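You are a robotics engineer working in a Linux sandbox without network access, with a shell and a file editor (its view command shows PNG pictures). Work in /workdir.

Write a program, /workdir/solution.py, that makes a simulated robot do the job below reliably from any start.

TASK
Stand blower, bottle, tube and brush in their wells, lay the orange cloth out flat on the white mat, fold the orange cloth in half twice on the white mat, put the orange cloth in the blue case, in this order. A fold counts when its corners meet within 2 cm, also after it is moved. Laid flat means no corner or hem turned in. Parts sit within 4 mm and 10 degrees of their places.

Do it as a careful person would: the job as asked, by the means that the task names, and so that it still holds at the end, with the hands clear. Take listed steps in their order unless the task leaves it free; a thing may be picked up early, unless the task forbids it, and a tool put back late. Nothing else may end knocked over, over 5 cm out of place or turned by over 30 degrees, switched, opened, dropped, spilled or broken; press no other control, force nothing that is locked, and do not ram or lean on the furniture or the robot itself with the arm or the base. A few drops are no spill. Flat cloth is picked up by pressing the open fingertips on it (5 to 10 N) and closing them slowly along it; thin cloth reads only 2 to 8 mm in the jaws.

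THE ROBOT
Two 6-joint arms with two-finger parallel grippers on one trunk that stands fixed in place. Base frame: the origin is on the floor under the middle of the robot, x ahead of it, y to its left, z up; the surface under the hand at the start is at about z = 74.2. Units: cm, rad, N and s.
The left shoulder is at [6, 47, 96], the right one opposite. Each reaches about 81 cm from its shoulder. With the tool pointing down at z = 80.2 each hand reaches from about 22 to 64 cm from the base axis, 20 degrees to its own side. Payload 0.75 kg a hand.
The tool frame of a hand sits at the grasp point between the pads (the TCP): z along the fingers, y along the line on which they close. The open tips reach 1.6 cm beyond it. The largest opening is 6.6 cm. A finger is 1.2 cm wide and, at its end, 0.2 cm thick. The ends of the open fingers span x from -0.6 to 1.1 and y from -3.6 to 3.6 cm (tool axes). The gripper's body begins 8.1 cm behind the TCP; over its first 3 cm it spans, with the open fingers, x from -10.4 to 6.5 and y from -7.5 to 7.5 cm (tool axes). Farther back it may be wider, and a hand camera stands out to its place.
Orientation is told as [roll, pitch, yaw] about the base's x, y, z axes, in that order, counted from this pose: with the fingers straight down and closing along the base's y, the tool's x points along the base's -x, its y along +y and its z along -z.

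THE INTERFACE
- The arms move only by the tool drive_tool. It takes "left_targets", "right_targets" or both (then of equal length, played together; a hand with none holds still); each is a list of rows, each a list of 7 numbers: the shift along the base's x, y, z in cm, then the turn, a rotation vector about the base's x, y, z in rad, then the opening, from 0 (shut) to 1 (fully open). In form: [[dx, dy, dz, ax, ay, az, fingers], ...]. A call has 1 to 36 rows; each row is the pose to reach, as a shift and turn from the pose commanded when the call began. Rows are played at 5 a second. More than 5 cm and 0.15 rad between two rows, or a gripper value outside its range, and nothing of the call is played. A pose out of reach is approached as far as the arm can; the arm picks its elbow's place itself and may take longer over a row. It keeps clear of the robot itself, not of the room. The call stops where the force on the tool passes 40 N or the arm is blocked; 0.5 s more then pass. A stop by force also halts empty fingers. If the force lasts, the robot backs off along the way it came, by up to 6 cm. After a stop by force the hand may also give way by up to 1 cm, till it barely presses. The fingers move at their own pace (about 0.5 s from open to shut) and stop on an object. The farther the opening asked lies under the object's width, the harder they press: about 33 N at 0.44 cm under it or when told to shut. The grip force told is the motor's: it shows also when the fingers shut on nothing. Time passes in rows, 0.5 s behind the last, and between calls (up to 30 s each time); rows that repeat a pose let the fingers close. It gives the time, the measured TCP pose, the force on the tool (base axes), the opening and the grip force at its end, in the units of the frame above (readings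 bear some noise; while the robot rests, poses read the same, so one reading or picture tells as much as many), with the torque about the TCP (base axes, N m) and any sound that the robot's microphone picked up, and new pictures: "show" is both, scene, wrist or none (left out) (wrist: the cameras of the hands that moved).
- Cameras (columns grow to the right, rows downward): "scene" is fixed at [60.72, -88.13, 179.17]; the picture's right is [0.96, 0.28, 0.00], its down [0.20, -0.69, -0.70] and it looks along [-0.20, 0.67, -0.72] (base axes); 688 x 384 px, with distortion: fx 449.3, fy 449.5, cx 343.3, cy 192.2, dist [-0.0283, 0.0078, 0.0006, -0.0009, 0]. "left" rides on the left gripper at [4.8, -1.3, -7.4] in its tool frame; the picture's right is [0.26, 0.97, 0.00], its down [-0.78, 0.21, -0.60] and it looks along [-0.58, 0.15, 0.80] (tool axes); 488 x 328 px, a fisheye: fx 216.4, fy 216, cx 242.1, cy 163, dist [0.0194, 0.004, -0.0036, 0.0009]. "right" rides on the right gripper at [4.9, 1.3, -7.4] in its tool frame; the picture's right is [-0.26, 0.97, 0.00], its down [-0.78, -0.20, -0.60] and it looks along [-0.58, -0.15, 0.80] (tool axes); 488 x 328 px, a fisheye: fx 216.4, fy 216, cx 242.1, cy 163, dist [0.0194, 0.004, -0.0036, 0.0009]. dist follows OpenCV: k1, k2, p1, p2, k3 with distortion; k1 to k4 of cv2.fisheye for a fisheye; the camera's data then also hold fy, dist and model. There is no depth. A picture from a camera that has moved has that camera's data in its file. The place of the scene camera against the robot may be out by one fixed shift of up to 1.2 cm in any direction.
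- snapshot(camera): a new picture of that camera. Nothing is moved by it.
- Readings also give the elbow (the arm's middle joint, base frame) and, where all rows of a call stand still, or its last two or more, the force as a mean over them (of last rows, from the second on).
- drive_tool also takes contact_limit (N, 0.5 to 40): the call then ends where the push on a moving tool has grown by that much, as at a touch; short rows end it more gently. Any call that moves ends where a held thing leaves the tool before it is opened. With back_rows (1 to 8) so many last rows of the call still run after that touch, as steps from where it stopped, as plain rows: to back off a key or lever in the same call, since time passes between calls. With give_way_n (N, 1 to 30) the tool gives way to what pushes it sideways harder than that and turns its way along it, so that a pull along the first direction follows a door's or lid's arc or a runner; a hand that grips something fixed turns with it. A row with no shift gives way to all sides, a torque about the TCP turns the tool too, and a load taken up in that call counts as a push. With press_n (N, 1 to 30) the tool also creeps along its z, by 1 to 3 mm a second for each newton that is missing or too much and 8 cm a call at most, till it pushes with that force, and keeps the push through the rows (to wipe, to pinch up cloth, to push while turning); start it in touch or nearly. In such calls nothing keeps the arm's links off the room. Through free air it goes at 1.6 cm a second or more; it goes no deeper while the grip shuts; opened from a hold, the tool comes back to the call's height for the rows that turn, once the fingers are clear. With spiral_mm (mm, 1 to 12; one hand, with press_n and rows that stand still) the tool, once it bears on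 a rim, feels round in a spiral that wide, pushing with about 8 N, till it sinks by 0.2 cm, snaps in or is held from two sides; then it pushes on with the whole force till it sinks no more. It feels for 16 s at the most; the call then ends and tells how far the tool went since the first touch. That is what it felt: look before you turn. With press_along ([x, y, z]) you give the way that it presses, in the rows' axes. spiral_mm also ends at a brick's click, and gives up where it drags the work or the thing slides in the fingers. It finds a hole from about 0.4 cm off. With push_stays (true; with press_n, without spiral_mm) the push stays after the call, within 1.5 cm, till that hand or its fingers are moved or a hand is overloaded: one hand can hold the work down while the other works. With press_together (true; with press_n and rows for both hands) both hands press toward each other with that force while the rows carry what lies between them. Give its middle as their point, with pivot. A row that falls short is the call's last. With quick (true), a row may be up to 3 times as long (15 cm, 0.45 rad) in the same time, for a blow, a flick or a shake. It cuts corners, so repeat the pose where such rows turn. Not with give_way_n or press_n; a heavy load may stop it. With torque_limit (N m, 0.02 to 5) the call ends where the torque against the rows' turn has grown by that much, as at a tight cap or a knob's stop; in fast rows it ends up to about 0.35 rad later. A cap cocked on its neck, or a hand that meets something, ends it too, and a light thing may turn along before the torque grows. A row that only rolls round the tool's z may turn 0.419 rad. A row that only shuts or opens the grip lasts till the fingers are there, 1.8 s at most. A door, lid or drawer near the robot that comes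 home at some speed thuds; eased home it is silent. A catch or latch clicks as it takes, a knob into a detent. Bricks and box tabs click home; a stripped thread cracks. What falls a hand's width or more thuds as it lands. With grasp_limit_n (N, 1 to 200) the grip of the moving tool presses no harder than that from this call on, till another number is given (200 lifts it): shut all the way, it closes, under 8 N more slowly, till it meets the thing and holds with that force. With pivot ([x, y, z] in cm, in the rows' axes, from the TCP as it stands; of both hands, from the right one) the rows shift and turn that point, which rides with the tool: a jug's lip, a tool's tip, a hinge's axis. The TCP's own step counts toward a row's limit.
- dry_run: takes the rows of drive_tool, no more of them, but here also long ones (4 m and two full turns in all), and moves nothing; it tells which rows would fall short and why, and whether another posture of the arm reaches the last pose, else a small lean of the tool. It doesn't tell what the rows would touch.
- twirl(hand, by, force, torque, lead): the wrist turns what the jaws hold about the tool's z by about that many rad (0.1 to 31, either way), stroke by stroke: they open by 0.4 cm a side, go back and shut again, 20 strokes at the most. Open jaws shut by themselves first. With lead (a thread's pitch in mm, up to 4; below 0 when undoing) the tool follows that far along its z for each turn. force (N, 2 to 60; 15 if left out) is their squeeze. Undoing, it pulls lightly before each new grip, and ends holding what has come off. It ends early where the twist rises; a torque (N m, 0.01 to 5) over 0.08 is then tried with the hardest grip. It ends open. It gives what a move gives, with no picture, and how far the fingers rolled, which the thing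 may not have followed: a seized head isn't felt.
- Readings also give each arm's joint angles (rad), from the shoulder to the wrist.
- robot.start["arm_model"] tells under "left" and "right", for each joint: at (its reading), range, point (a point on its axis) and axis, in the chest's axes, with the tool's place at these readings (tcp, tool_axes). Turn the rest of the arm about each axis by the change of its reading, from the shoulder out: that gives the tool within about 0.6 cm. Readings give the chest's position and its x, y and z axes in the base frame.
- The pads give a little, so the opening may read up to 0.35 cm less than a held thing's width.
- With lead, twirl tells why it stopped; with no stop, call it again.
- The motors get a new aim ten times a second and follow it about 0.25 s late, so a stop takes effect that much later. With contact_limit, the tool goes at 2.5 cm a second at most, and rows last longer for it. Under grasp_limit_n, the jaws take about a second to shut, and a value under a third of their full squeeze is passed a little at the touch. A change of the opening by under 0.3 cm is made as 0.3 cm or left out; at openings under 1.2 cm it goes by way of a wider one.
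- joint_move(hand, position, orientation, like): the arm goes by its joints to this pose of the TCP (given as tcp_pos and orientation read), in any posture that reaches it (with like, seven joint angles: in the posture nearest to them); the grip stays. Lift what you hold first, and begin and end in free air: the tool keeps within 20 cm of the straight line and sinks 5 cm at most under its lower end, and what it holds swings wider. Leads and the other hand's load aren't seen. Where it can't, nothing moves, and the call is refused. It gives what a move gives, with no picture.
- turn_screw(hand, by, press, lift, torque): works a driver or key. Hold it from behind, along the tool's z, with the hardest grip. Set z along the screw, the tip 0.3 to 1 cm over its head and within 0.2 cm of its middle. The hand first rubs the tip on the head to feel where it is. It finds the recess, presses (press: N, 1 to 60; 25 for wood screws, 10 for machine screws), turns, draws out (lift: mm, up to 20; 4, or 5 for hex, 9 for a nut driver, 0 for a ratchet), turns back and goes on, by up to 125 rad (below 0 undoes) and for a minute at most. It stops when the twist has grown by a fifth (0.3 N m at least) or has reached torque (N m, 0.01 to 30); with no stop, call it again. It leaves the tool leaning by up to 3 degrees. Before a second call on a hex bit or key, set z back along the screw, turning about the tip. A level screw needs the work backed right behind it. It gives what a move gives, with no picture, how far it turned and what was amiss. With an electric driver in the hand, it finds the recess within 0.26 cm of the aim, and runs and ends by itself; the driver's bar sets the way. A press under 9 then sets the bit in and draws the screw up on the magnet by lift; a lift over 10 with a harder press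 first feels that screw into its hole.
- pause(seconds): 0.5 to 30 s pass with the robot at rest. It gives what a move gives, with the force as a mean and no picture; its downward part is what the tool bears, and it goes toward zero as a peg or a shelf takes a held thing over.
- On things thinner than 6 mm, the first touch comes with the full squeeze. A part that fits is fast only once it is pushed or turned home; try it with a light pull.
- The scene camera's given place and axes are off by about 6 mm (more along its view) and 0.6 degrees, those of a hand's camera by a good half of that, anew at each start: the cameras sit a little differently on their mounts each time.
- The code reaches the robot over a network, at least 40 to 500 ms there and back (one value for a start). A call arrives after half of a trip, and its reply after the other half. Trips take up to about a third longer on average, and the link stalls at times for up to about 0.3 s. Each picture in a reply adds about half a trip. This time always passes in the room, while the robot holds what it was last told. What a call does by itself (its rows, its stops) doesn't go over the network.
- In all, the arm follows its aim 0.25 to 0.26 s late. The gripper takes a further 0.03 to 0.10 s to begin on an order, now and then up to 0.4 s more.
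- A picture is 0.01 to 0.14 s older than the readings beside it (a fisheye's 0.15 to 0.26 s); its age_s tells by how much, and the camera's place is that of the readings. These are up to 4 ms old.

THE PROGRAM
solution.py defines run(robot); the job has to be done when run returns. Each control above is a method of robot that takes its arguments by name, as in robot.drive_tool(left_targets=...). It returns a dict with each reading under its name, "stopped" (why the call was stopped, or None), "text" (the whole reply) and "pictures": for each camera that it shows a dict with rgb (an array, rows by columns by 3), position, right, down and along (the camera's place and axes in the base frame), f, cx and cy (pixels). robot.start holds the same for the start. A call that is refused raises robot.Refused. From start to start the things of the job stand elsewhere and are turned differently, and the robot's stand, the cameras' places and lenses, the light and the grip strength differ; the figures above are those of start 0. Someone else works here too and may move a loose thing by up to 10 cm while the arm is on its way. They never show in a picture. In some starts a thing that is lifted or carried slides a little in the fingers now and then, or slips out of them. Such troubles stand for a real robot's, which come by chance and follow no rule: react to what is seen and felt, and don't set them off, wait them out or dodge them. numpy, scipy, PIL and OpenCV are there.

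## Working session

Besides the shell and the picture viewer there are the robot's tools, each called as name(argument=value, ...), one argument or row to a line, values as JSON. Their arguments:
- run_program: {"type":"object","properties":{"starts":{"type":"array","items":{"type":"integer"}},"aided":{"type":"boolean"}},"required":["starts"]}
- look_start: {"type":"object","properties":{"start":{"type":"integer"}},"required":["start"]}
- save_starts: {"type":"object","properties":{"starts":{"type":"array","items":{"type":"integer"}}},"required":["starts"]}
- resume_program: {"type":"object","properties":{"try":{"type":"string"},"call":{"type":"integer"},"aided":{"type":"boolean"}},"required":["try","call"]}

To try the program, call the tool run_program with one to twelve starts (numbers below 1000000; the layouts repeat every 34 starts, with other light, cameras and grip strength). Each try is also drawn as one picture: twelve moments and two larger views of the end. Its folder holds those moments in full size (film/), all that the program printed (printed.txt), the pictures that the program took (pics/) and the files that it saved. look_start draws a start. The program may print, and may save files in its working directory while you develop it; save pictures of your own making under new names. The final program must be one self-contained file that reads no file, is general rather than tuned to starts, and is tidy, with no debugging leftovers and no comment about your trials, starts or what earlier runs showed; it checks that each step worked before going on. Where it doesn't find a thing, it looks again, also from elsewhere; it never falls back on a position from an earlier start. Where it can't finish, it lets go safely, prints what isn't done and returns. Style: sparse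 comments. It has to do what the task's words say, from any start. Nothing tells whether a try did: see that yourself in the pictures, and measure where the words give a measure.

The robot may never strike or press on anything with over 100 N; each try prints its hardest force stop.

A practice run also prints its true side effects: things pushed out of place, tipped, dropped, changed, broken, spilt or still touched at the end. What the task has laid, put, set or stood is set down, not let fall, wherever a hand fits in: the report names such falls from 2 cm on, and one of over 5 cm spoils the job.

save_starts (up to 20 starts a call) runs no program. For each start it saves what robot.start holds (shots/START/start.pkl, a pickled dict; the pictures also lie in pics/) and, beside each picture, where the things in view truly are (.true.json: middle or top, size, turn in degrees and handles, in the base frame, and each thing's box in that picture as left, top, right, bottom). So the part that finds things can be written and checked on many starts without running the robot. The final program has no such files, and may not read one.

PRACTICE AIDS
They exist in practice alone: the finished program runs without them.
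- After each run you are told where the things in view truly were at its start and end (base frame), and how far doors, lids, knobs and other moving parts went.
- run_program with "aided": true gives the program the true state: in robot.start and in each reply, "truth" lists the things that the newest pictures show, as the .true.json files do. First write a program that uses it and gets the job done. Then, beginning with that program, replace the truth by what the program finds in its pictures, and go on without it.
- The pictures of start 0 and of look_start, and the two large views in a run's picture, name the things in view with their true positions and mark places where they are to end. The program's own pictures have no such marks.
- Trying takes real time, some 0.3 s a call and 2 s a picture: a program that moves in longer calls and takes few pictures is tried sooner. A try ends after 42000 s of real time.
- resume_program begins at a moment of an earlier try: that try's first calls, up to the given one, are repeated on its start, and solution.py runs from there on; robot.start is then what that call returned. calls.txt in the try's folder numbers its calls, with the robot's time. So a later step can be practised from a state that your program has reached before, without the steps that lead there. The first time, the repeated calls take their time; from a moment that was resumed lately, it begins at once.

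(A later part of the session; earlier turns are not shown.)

View /workdir/v/a.png

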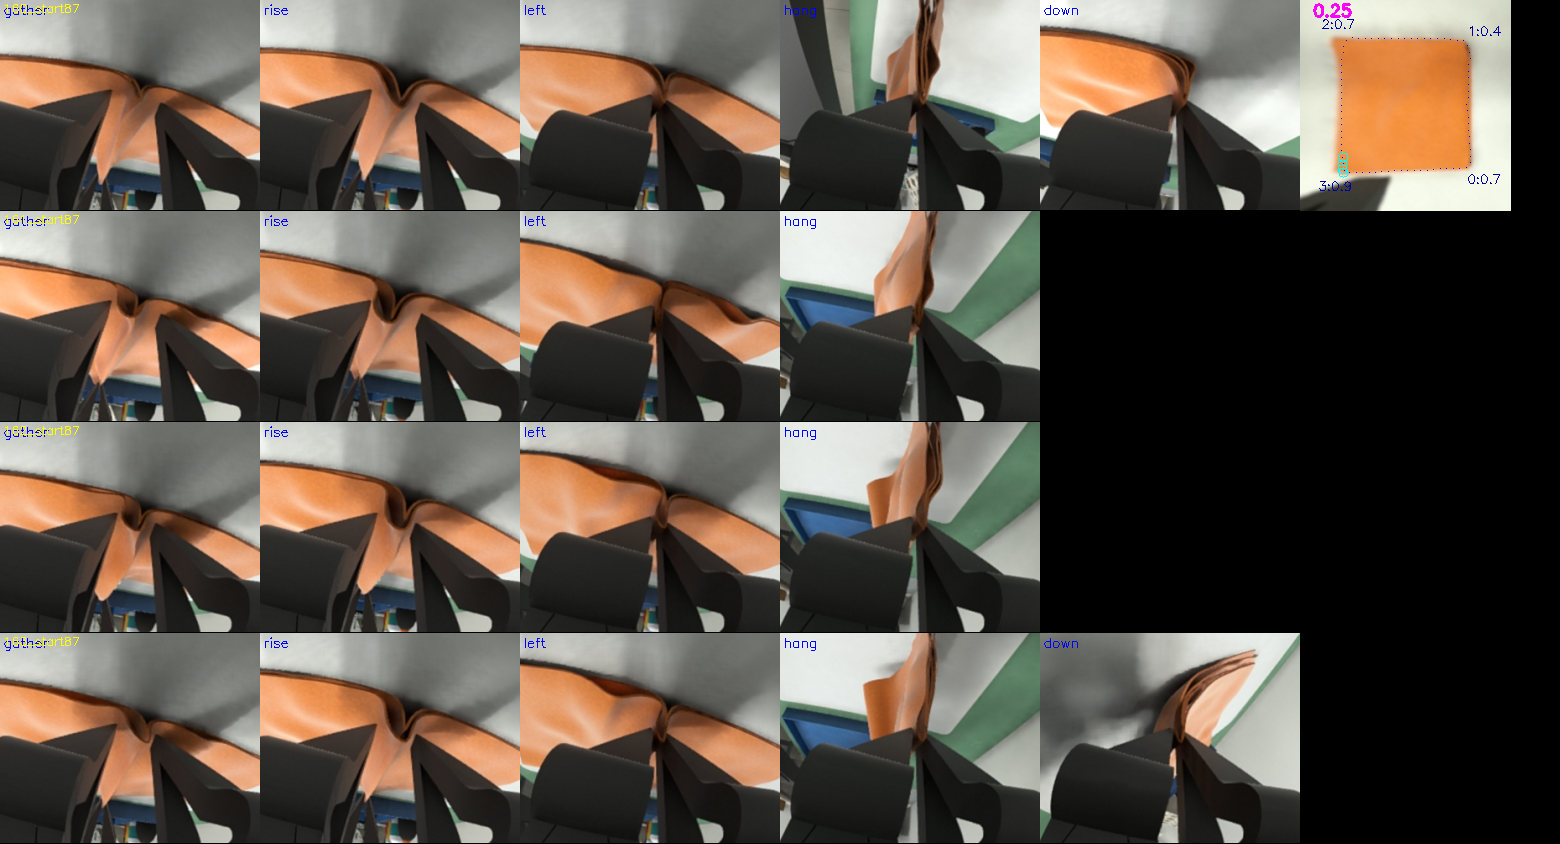

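```bash
cd /workdir && cat > e67.py <<'EOF'
def gath(c,G,press,to,rows=3):
    for _ in range(3):
        if not c.bear_down({a:[(np.zeros(3),g) for g in np.r_[np.linspace(a.opening/6.6,to/6.6,rows+1)[1:],to/6.6]] for a in G},press,grasp_limit_n=200): break
def sl(c,tag,o0):
    d=cc(c)-o0; log(f'  {tag:8} dx',d[:,0],'dy',d[:,1],[(a.opening,c.reading[a.name+'_grasp_force']) for a in c.arms],'x',np.array([a.tip[0] for a in c.arms])-o0[:,0].mean())
def ridge(c,a,o0,press,stop,rise,sq,ask):
    gath(c,[a],press,stop,4); p,S=a.pose; p=p+(MAT_Z+rise-a.tip[2])*UP
    c.go(a,(p+.5*UP,S),step=1); c.go(a,(p,S),step=1); sl(c,'rise',o0); wide(c,'rise',a)
    for k in ask: c.fingers({a:k/6.6},5,grasp_limit_n=sq); sl(c,f'ask {k}',o0)
    wide(c,'shut',a)
def m2(c,o,w=(5.6,5.0),stop=2.8,rise=1.2,press=7,ins=(1.6,1.5),lean=.55,slack=.98,low=1.8,top=17,shift=(-.35,-.45),sweep=2,path=((18.4,14),(14,11),(4,4)),lift=3,sq=200,ask=(.5,),both=1):
    L,R=c.arms; nr,fr,fl,nl=o.quad(); mids=(nl+fl)/2,(nr+fr)/2; across=unit(mids[0]-mids[1]); u=np.cross(across,UP); W=c.mat.R[:,0]
    G={a:Grip(m-i*a.side*across+s*u,bearing(across)-a.side*np.pi/2,wi,lean=-lean*a.side*across) for a,m,i,s,wi in zip(c.arms,mids,ins,shift,w)}
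    assert all(c.can_take(a,g) for a,g in G.items())
    c.wary=False; c.move({a:[a.raised(g.pose,10)] for a,g in G.items()},step=3); c.touch_down(G,press); o0=cc(c); sl(c,'on',o0)
    if both: ridge(c,R,o0,press,2.2,1.0,sq,ask)
    else: gath(c,[R],press,0,6); sl(c,'right',o0); wide(c,'right',R)
    if lift: c.go(R,(R.pose[0]+lift*UP,R.pose[1]),step=1)
    ridge(c,L,o0,press,stop,rise,sq,ask)
    first=(c.left.tip+c.right.tip)/2; end=c.mat.point(6,-3); offs={a:slack*at_height(a.tip-first,0.) for a in G}; t=wrap(np.pi/2-bearing(across))
    leans={a:-lean*a.side*c.mat.R[:,1] for a in G}
    def along(*ps,**k): c.draw({a:[(at_height(p,MAT_Z+z)+rot(UP*s*t)@offs[a],g.closing+s*t) for p,z,s in ps] for a,g in G.items()},step=1.5,leans=leans,**k)
    along((first,top,0),(end-20*W,top,1),rest=4); tell(c,'hang'); wide(c,'hang',L)
    along(*[(end-b*W,z,1) for b,z in list(path)+[(0,low)]]); tell(c,'down')
    c.release(dict.fromkeys(G,sweep*W),leans); tell(c,'FOLDED'); c.cloth_at=end-7*W
    o=c.see_cloth(27); SNAPS.append(draw_note(NOTES[-1],1,210,12,o)); sheet(SNAPS,'sheet.png',6)
def run(robot):
    e=Exp(robot,'/workdir/runs/116_start87/packed'); V.update(popq()); log('SEEN 0 VARIANT',V)
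    def body(c):
        c.outline=o=Outline([c.look(a) for a in c.arms],c.mat.point(-3,-3))
        m2(c,o,**V)
    record(e.c,robot,body)
EOF
./build.sh e67.py; echo '[{},{"sq":5,"ask":[0]},{"ask":[0.6,0],"sq":10,"lift":0},{"ask":[0.8,0.4],"lift":2}]' > queue.json
```

```text
(no output)
```

resume_program(
  try="147_start87",
  call=380,
  aided=true,
)

```text
start 87: the program ran to its end; ended at 657 s after 30 calls; force stops 0; side effects: none; picture: runs/164_start87/film.png
truly, at the start (base frame, cm): black air blower middle [51.4, 39.2, 79.4], turned -174.0 degrees; white spray bottle middle [42.5, 44.8, 79.1], turned 87.0 degrees; yellow swab tube middle [43.1, 33.6, 78.2], turned -69.0 degrees; red keyboard brush middle [61.8, 29.5, 78.6], turned -78.0 degrees; orange cloth middle [31.5, 41.8, 76.1], its own corners [[27.1, 40.1, 74.1], [35.9, 37.2, 74.1], [32.4, 35.3, 82.7], [29.9, 56.0, 74.3]], 22% lying open; white mat top [43.5, 6.0, 74.2], turned -90.0 degrees; blue case top [37.0, -27.5, 74.4], turned -90.0 degrees; blue case middle [40.2, -27.5, 75.5], turned -90.0 degrees
truly, at the end (base frame, cm): black air blower middle [51.6, -19.5, 79.8], turned 100.0 degrees; white spray bottle middle [51.5, -25.9, 79.5], turned 16.0 degrees; yellow swab tube middle [51.6, -31.3, 78.6], turned -112.0 degrees; red keyboard brush middle [51.6, -36.1, 79.0], turned -122.0 degrees; orange cloth middle [42.5, 1.3, 74.8], its own corners [[37.6, 1.6, 74.3], [39.0, 8.2, 74.3], [38.3, 11.0, 76.1], [33.6, 1.9, 77.5]], 30% lying open; white mat top [43.5, 6.0, 74.2], turned -90.0 degrees; blue case top [37.0, -27.5, 74.4], turned -90.0 degrees; blue case middle [40.2, -27.5, 75.5], turned -90.0 degrees
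```

resume_program(
  try="147_start87",
  call=380,
  aided=true,
)

```text
start 87: the program ran to its end; ended at 639 s after 28 calls; force stops 0; side effects: none; picture: runs/165_start87/film.png
truly, at the start (base frame, cm): black air blower middle [51.4, 39.2, 79.4], turned -174.0 degrees; white spray bottle middle [42.5, 44.8, 79.1], turned 87.0 degrees; yellow swab tube middle [43.1, 33.6, 78.2], turned -69.0 degrees; red keyboard brush middle [61.8, 29.5, 78.6], turned -78.0 degrees; orange cloth middle [31.5, 41.8, 76.1], its own corners [[27.1, 40.1, 74.1], [35.9, 37.2, 74.1], [32.4, 35.3, 82.7], [29.9, 56.0, 74.3]], 22% lying open; white mat top [43.5, 6.0, 74.2], turned -90.0 degrees; blue case top [37.0, -27.5, 74.4], turned -90.0 degrees; blue case middle [40.2, -27.5, 75.5], turned -90.0 degrees
truly, at the end (base frame, cm): black air blower middle [51.6, -19.5, 79.8], turned 100.0 degrees; white spray bottle middle [51.5, -25.9, 79.5], turned 16.0 degrees; yellow swab tube middle [51.6, -31.3, 78.6], turned -112.0 degrees; red keyboard brush middle [51.6, -36.1, 79.0], turned -122.0 degrees; orange cloth middle [42.9, 1.6, 74.8], its own corners [[34.5, 2.4, 74.3], [36.6, 9.5, 74.3], [37.0, 9.5, 74.7], [33.6, 3.9, 76.0]], 30% lying open; white mat top [43.5, 6.0, 74.2], turned -90.0 degrees; blue case top [37.0, -27.5, 74.4], turned -90.0 degrees; blue case middle [40.2, -27.5, 75.5], turned -90.0 degrees
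```

resume_program(
  try="147_start87",
  call=380,
  aided=true,
)

```text
start 87: the program ran to its end; ended at 639 s after 28 calls; force stops 0; side effects: none; picture: runs/166_start87/film.png
truly, at the start (base frame, cm): black air blower middle [51.4, 39.2, 79.4], turned -174.0 degrees; white spray bottle middle [42.5, 44.8, 79.1], turned 87.0 degrees; yellow swab tube middle [43.1, 33.6, 78.2], turned -69.0 degrees; red keyboard brush middle [61.8, 29.5, 78.6], turned -78.0 degrees; orange cloth middle [31.5, 41.8, 76.1], its own corners [[27.1, 40.1, 74.1], [35.9, 37.2, 74.1], [32.4, 35.3, 82.7], [29.9, 56.0, 74.3]], 22% lying open; white mat top [43.5, 6.0, 74.2], turned -90.0 degrees; blue case top [37.0, -27.5, 74.4], turned -90.0 degrees; blue case middle [40.2, -27.5, 75.5], turned -90.0 degrees
truly, at the end (base frame, cm): black air blower middle [51.6, -19.5, 79.8], turned 100.0 degrees; white spray bottle middle [51.5, -25.9, 79.5], turned 16.0 degrees; yellow swab tube middle [51.6, -31.3, 78.6], turned -112.0 degrees; red keyboard brush middle [51.6, -36.1, 79.0], turned -122.0 degrees; orange cloth middle [43.2, 1.7, 74.7], its own corners [[31.9, 1.6, 74.3], [36.8, 9.8, 74.3], [37.0, 9.2, 74.7], [33.8, 4.4, 74.4]], 31% lying open; white mat top [43.5, 6.0, 74.2], turned -90.0 degrees; blue case top [37.0, -27.5, 74.4], turned -90.0 degrees; blue case middle [40.2, -27.5, 75.5], turned -90.0 degrees
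```

resume_program(
  try="147_start87",
  call=380,
  aided=true,
)

```text
start 87: the program ran to its end; ended at 654 s after 29 calls; force stops 0; side effects: none; picture: runs/167_start87/film.png
truly, at the start (base frame, cm): black air blower middle [51.4, 39.2, 79.4], turned -174.0 degrees; white spray bottle middle [42.5, 44.8, 79.1], turned 87.0 degrees; yellow swab tube middle [43.1, 33.6, 78.2], turned -69.0 degrees; red keyboard brush middle [61.8, 29.5, 78.6], turned -78.0 degrees; orange cloth middle [31.5, 41.8, 76.1], its own corners [[27.1, 40.1, 74.1], [35.9, 37.2, 74.1], [32.4, 35.3, 82.7], [29.9, 56.0, 74.3]], 22% lying open; white mat top [43.5, 6.0, 74.2], turned -90.0 degrees; blue case top [37.0, -27.5, 74.4], turned -90.0 degrees; blue case middle [40.2, -27.5, 75.5], turned -90.0 degrees
truly, at the end (base frame, cm): black air blower middle [51.6, -19.5, 79.8], turned 100.0 degrees; white spray bottle middle [51.5, -25.9, 79.5], turned 16.0 degrees; yellow swab tube middle [51.6, -31.3, 78.6], turned -112.0 degrees; red keyboard brush middle [51.6, -36.1, 79.0], turned -122.0 degrees; orange cloth middle [43.8, 3.2, 74.7], its own corners [[36.3, 9.0, 74.4], [36.6, 9.6, 74.3], [39.3, 11.4, 75.5], [37.9, 10.8, 75.8]], 28% lying open; white mat top [43.5, 6.0, 74.2], turned -90.0 degrees; blue case top [37.0, -27.5, 74.4], turned -90.0 degrees; blue case middle [40.2, -27.5, 75.5], turned -90.0 degrees
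```

```bash
cd /workdir && ./show.sh 164 165 166 167 | grep -v "^gap\|turned\|  down \[\|  right "
```

```text
== runs/164_start87
SEEN 0 VARIANT {}
  on       dx [0. 0. 0. 0.] dy [0. 0. 0. 0.] [(5.51, 0.3), (5.03, 0.3)] x [-0.22 -0.17]
  rise     dx [0.  0.  0.  0.1] dy [-0.7 -0.8 -1.6 -1.4] [(5.51, 0.8), (2.19, 0.2)] x [-0.22  0.04]
  ask 0.5  dx [-0.1 -0.1  0.3  0.3] dy [-1.  -1.1 -2.3 -2.1] [(5.51, 0.0), (0.53, 2.8)] x [-0.16  0.05]
STOP 16 stopped in row 5 (right hand): the held thing left the tool; the commanded pose is now the measured one
  rise     dx [-0.9 -1.   1.5  1.6] dy [-1.1 -1.1 -1.7 -1.4] [(2.86, 0.0), (0.49, 2.1)] x [ 0.09 -0.08]
  ask 0.5  dx [-0.9 -1.   2.9  2.5] dy [-1.1 -1.1 -0.7 -0.6] [(0.87, 28.6), (0.49, 1.9)] x [ 0.32 -0.08]
  hang     0:(-6.3 -5.2 0.1) 1:(-13.5 4.3 3.3) 2:(-15.6 5.4 5.5) 3:(-12.1 -2.8 0.1) max 15.1 [0.87, 0.49] L (-13.7 1.9 17.2) top 92.6
  down     0:(-5.9 -4.4 0.1) 1:(-4.4 2.3 0.1) 2:(-5.2 5.0 1.9) 3:(-10.0 -4.2 3.2) max 10.5 [0.87, 0.51] L (6.3 2.1 1.7) top 78.1
  FOLDED   0:(-5.9 -4.4 0.1) 1:(-4.5 2.2 0.1) 2:(-5.2 5.0 1.9) 3:(-9.9 -4.1 3.3) max 10.3 [1.96, 2.01] L (8.2 2.1 8.2) top 77.8
== runs/165_start87
SEEN 0 VARIANT {'sq': 5, 'ask': [0]}
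  on       dx [0. 0. 0. 0.] dy [0. 0. 0. 0.] [(5.51, 0.7), (5.05, 0.5)] x [-0.09 -0.  ]
  rise     dx [0.  0.  0.2 0.1] dy [-0.8 -0.9 -1.4 -1.3] [(5.51, 0.3), (2.19, 0.0)] x [-0.09  0.24]
  ask 0    dx [0.  0.  0.5 0.4] dy [-0.9 -1.  -2.6 -2.5] [(5.51, 0.3), (0.44, 7.5)] x [-0.09  0.42]
  rise     dx [-0.5 -1.3  1.7  1.6] dy [-1.5 -1.  -2.4 -2.1] [(2.79, 0.2), (0.42, 6.4)] x [-0.09  0.16]
  ask 0    dx [-0.5 -1.3  2.3  2.1] dy [-1.5 -0.9 -1.9 -1.8] [(1.22, 6.3), (0.42, 5.5)] x [-0.07  0.16]
  hang     0:(-9.5 -3.2 0.1) 1:(-12.7 3.5 3.3) 2:(-16.6 4.2 5.3) 3:(-15.5 -1.4 0.7) max 11.5 [1.22, 0.42] L (-13.9 1.9 17.2) top 92.6
  down     0:(-9.0 -3.6 0.1) 1:(-7.0 3.5 0.1) 2:(-6.5 3.6 0.5) 3:(-9.9 -2.1 1.8) max 7.6 [1.22, 0.44] L (5.8 2.2 1.7) top 77.6
  FOLDED   0:(-9.0 -3.6 0.1) 1:(-6.9 3.5 0.1) 2:(-6.5 3.5 0.5) 3:(-9.9 -2.1 1.8) max 7.5 [1.96, 2.02] L (7.7 2.2 8.2) top 77.5
== runs/166_start87
SEEN 0 VARIANT {'ask': [0.6, 0], 'sq': 10, 'lift': 0}
  on       dx [0. 0. 0. 0.] dy [0. 0. 0. 0.] [(5.49, 0.1), (5.03, 0.1)] x [-0.24 -0.06]
  rise     dx [0.  0.  0.1 0. ] dy [-0.9 -1.  -1.4 -1.2] [(5.49, 0.1), (2.23, 0.1)] x [-0.24  0.04]
  ask 0.6  dx [0.  0.  0.4 0.3] dy [-0.9 -1.  -2.3 -2.2] [(5.49, 0.0), (0.61, 2.8)] x [-0.24  0.29]
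STOP 12 stopped in row 1 (right hand): the held thing left the tool; the commanded pose is now the measured one
  ask 0    dx [0.  0.  0.4 0.4] dy [-1.  -1.1 -2.5 -2.3] [(5.49, 0.0), (0.53, 1.0)] x [-0.24  0.29]
  rise     dx [-1.  -1.1  1.8  1.6] dy [-0.1 -0.1 -1.1 -1. ] [(2.75, 0.0), (0.53, 0.7)] x [0.33 0.29]
  ask 0.6  dx [-1.  -1.1  2.7  1.6] dy [-0.1 -0.1 -0.4 -1. ] [(1.16, 10.5), (0.53, 0.9)] x [0.33 0.29]
  ask 0    dx [-1.  -1.1  2.7  1.6] dy [-0.1 -0.1 -0.4 -1. ] [(1.16, 10.3), (0.53, 0.6)] x [0.33 0.29]
  hang     0:(-10.5 -2.8 0.1) 1:(-13.7 2.9 3.2) 2:(-16.2 3.1 4.8) 3:(-14.4 -1.6 1.3) max 9.5 [1.16, 0.37] L (-14.0 1.7 16.8) top 92.9
  down     0:(-11.6 -4.4 0.1) 1:(-6.7 3.8 0.1) 2:(-6.5 3.4 0.5) 3:(-9.8 -1.5 0.2) max 9.6 [1.16, 0.39] L (5.9 2.0 1.8) top 77.5
  FOLDED   0:(-11.6 -4.4 0.1) 1:(-6.7 3.8 0.1) 2:(-6.5 3.2 0.5) 3:(-9.7 -1.6 0.2) max 9.6 [1.96, 1.97] L (8.0 2.0 8.4) top 77.5
== runs/167_start87
SEEN 0 VARIANT {'ask': [0.8, 0.4], 'lift': 2}
  on       dx [0. 0. 0. 0.] dy [0. 0. 0. 0.] [(5.49, 0.1), (5.03, 0.1)] x [-0.33  0.01]
  rise     dx [0.  0.  0.2 0.1] dy [-0.9 -0.9 -1.3 -1.2] [(5.49, 0.0), (2.21, 0.2)] x [-0.33  0.15]
  ask 0.8  dx [0.  0.  0.4 0.3] dy [-1.2 -1.3 -2.2 -2. ] [(5.49, 0.0), (0.83, 0.7)] x [-0.29  0.2 ]
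STOP 12 stopped in row 6 (right hand): the held thing left the tool; the commanded pose is now the measured one
  ask 0.4  dx [0.  0.  0.4 0.3] dy [-1.2 -1.3 -2.5 -2.2] [(5.49, 0.1), (0.66, 0.5)] x [-0.29  0.22]
  rise     dx [-0.8 -0.9  1.6  1.6] dy [-1.1 -1.1 -2.  -1.7] [(2.82, 0.1), (0.44, 4.6)] x [-0.27  0.01]
  ask 0.8  dx [-0.8 -1.   3.2  1.9] dy [-1.1 -1.1 -0.8 -1.4] [(1.17, 0.4), (0.44, 4.2)] x [0.07 0.01]
  ask 0.4  dx [-0.8 -1.1  4.4  3. ] dy [-1.1 -1.   0.  -0.6] [(0.42, 0.8), (0.44, 5.0)] x [0.11 0.01]
  hang     0:(-12.3 2.3 1.2) 1:(-12.2 3.2 2.7) 2:(-15.6 3.9 5.9) 3:(-14.3 3.5 3.9) max 6.0 [0.42, 0.46] L (-13.8 1.8 17.0) top 93.2
  down     0:(-7.2 3.0 0.2) 1:(-6.9 3.6 0.1) 2:(-4.1 5.5 1.3) 3:(-5.6 4.9 1.6) max 4.1 [0.42, 0.46] L (5.8 1.8 1.8) top 77.7
  FOLDED   0:(-7.2 3.0 0.2) 1:(-6.9 3.6 0.1) 2:(-4.2 5.4 1.3) 3:(-5.6 4.8 1.6) max 4.0 [2.02, 1.96] L (8.0 2.1 8.2) top 77.0
```

View /workdir/v/a.png

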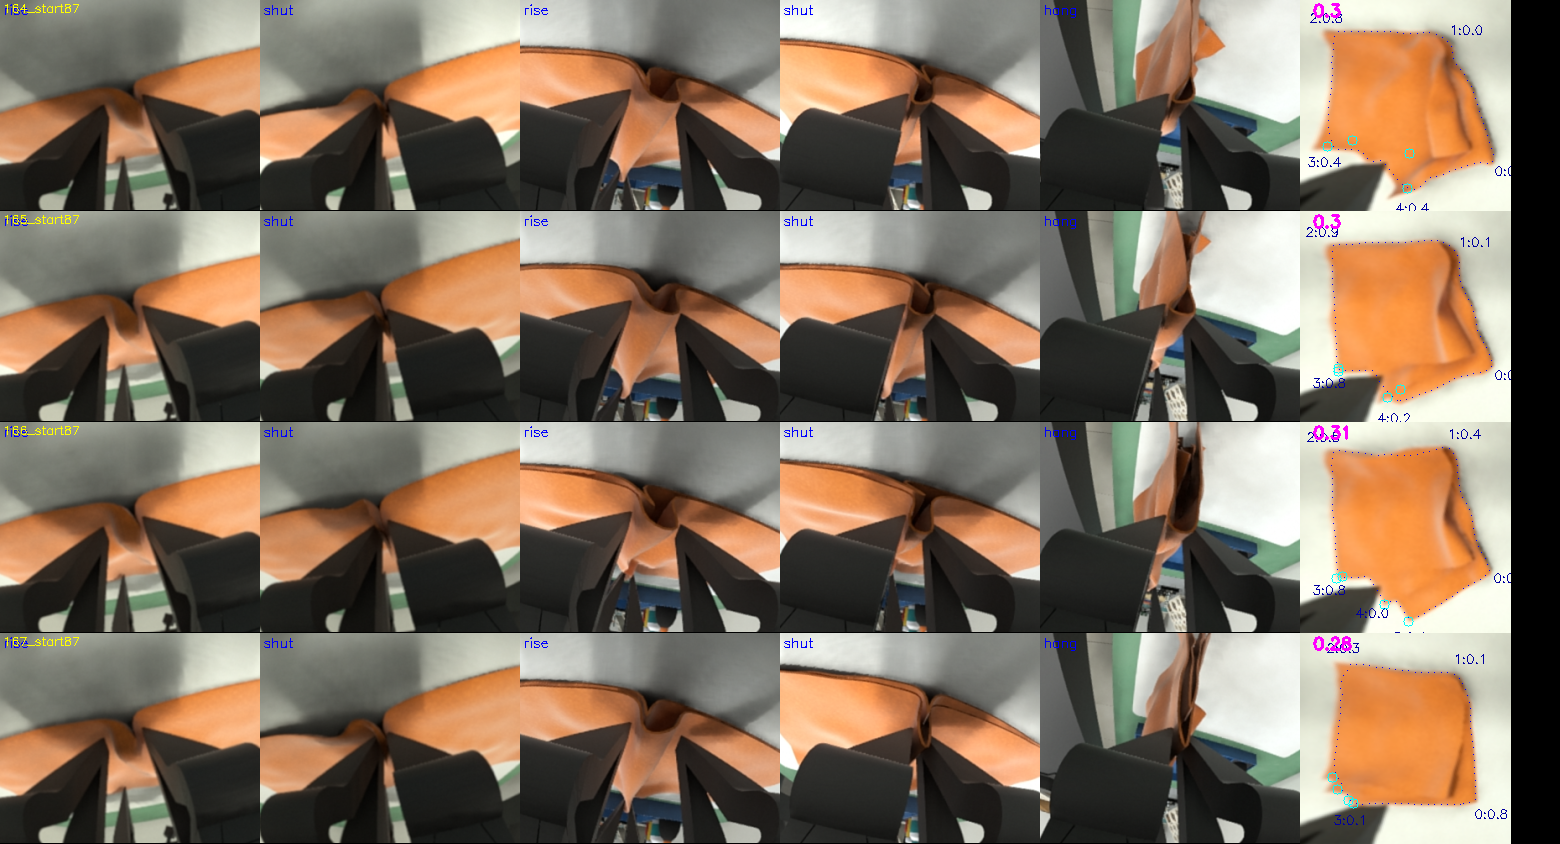

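```bash
cd /workdir && cat > t20.py <<'EOF'
from lib import *
import sys,glob
ims=[]
for r in sys.argv[1:]:
    d=glob.glob(f'runs/{r}_*')[0]
    for v in load(d+'/shots'):
        if 2<v.opening<3.3 and v.p[1]>5:
            im=cv2.resize(v.rgb[50:170,175:335][::-1,::-1],None,fx=2.4,fy=2.4,interpolation=cv2.INTER_CUBIC); im=(255*(im/255.)**.6).astype(np.uint8)
            cv2.putText(im,f'{r} {v.opening}',(3,280),0,.6,(0,0,255),2); last=im
    ims.append(last)
sheet(ims,'v/a.png',4)
EOF
python3 t20.py 150 151 160 157 159 161 162 163 156 158 164 167
```

```text
(no output)
```

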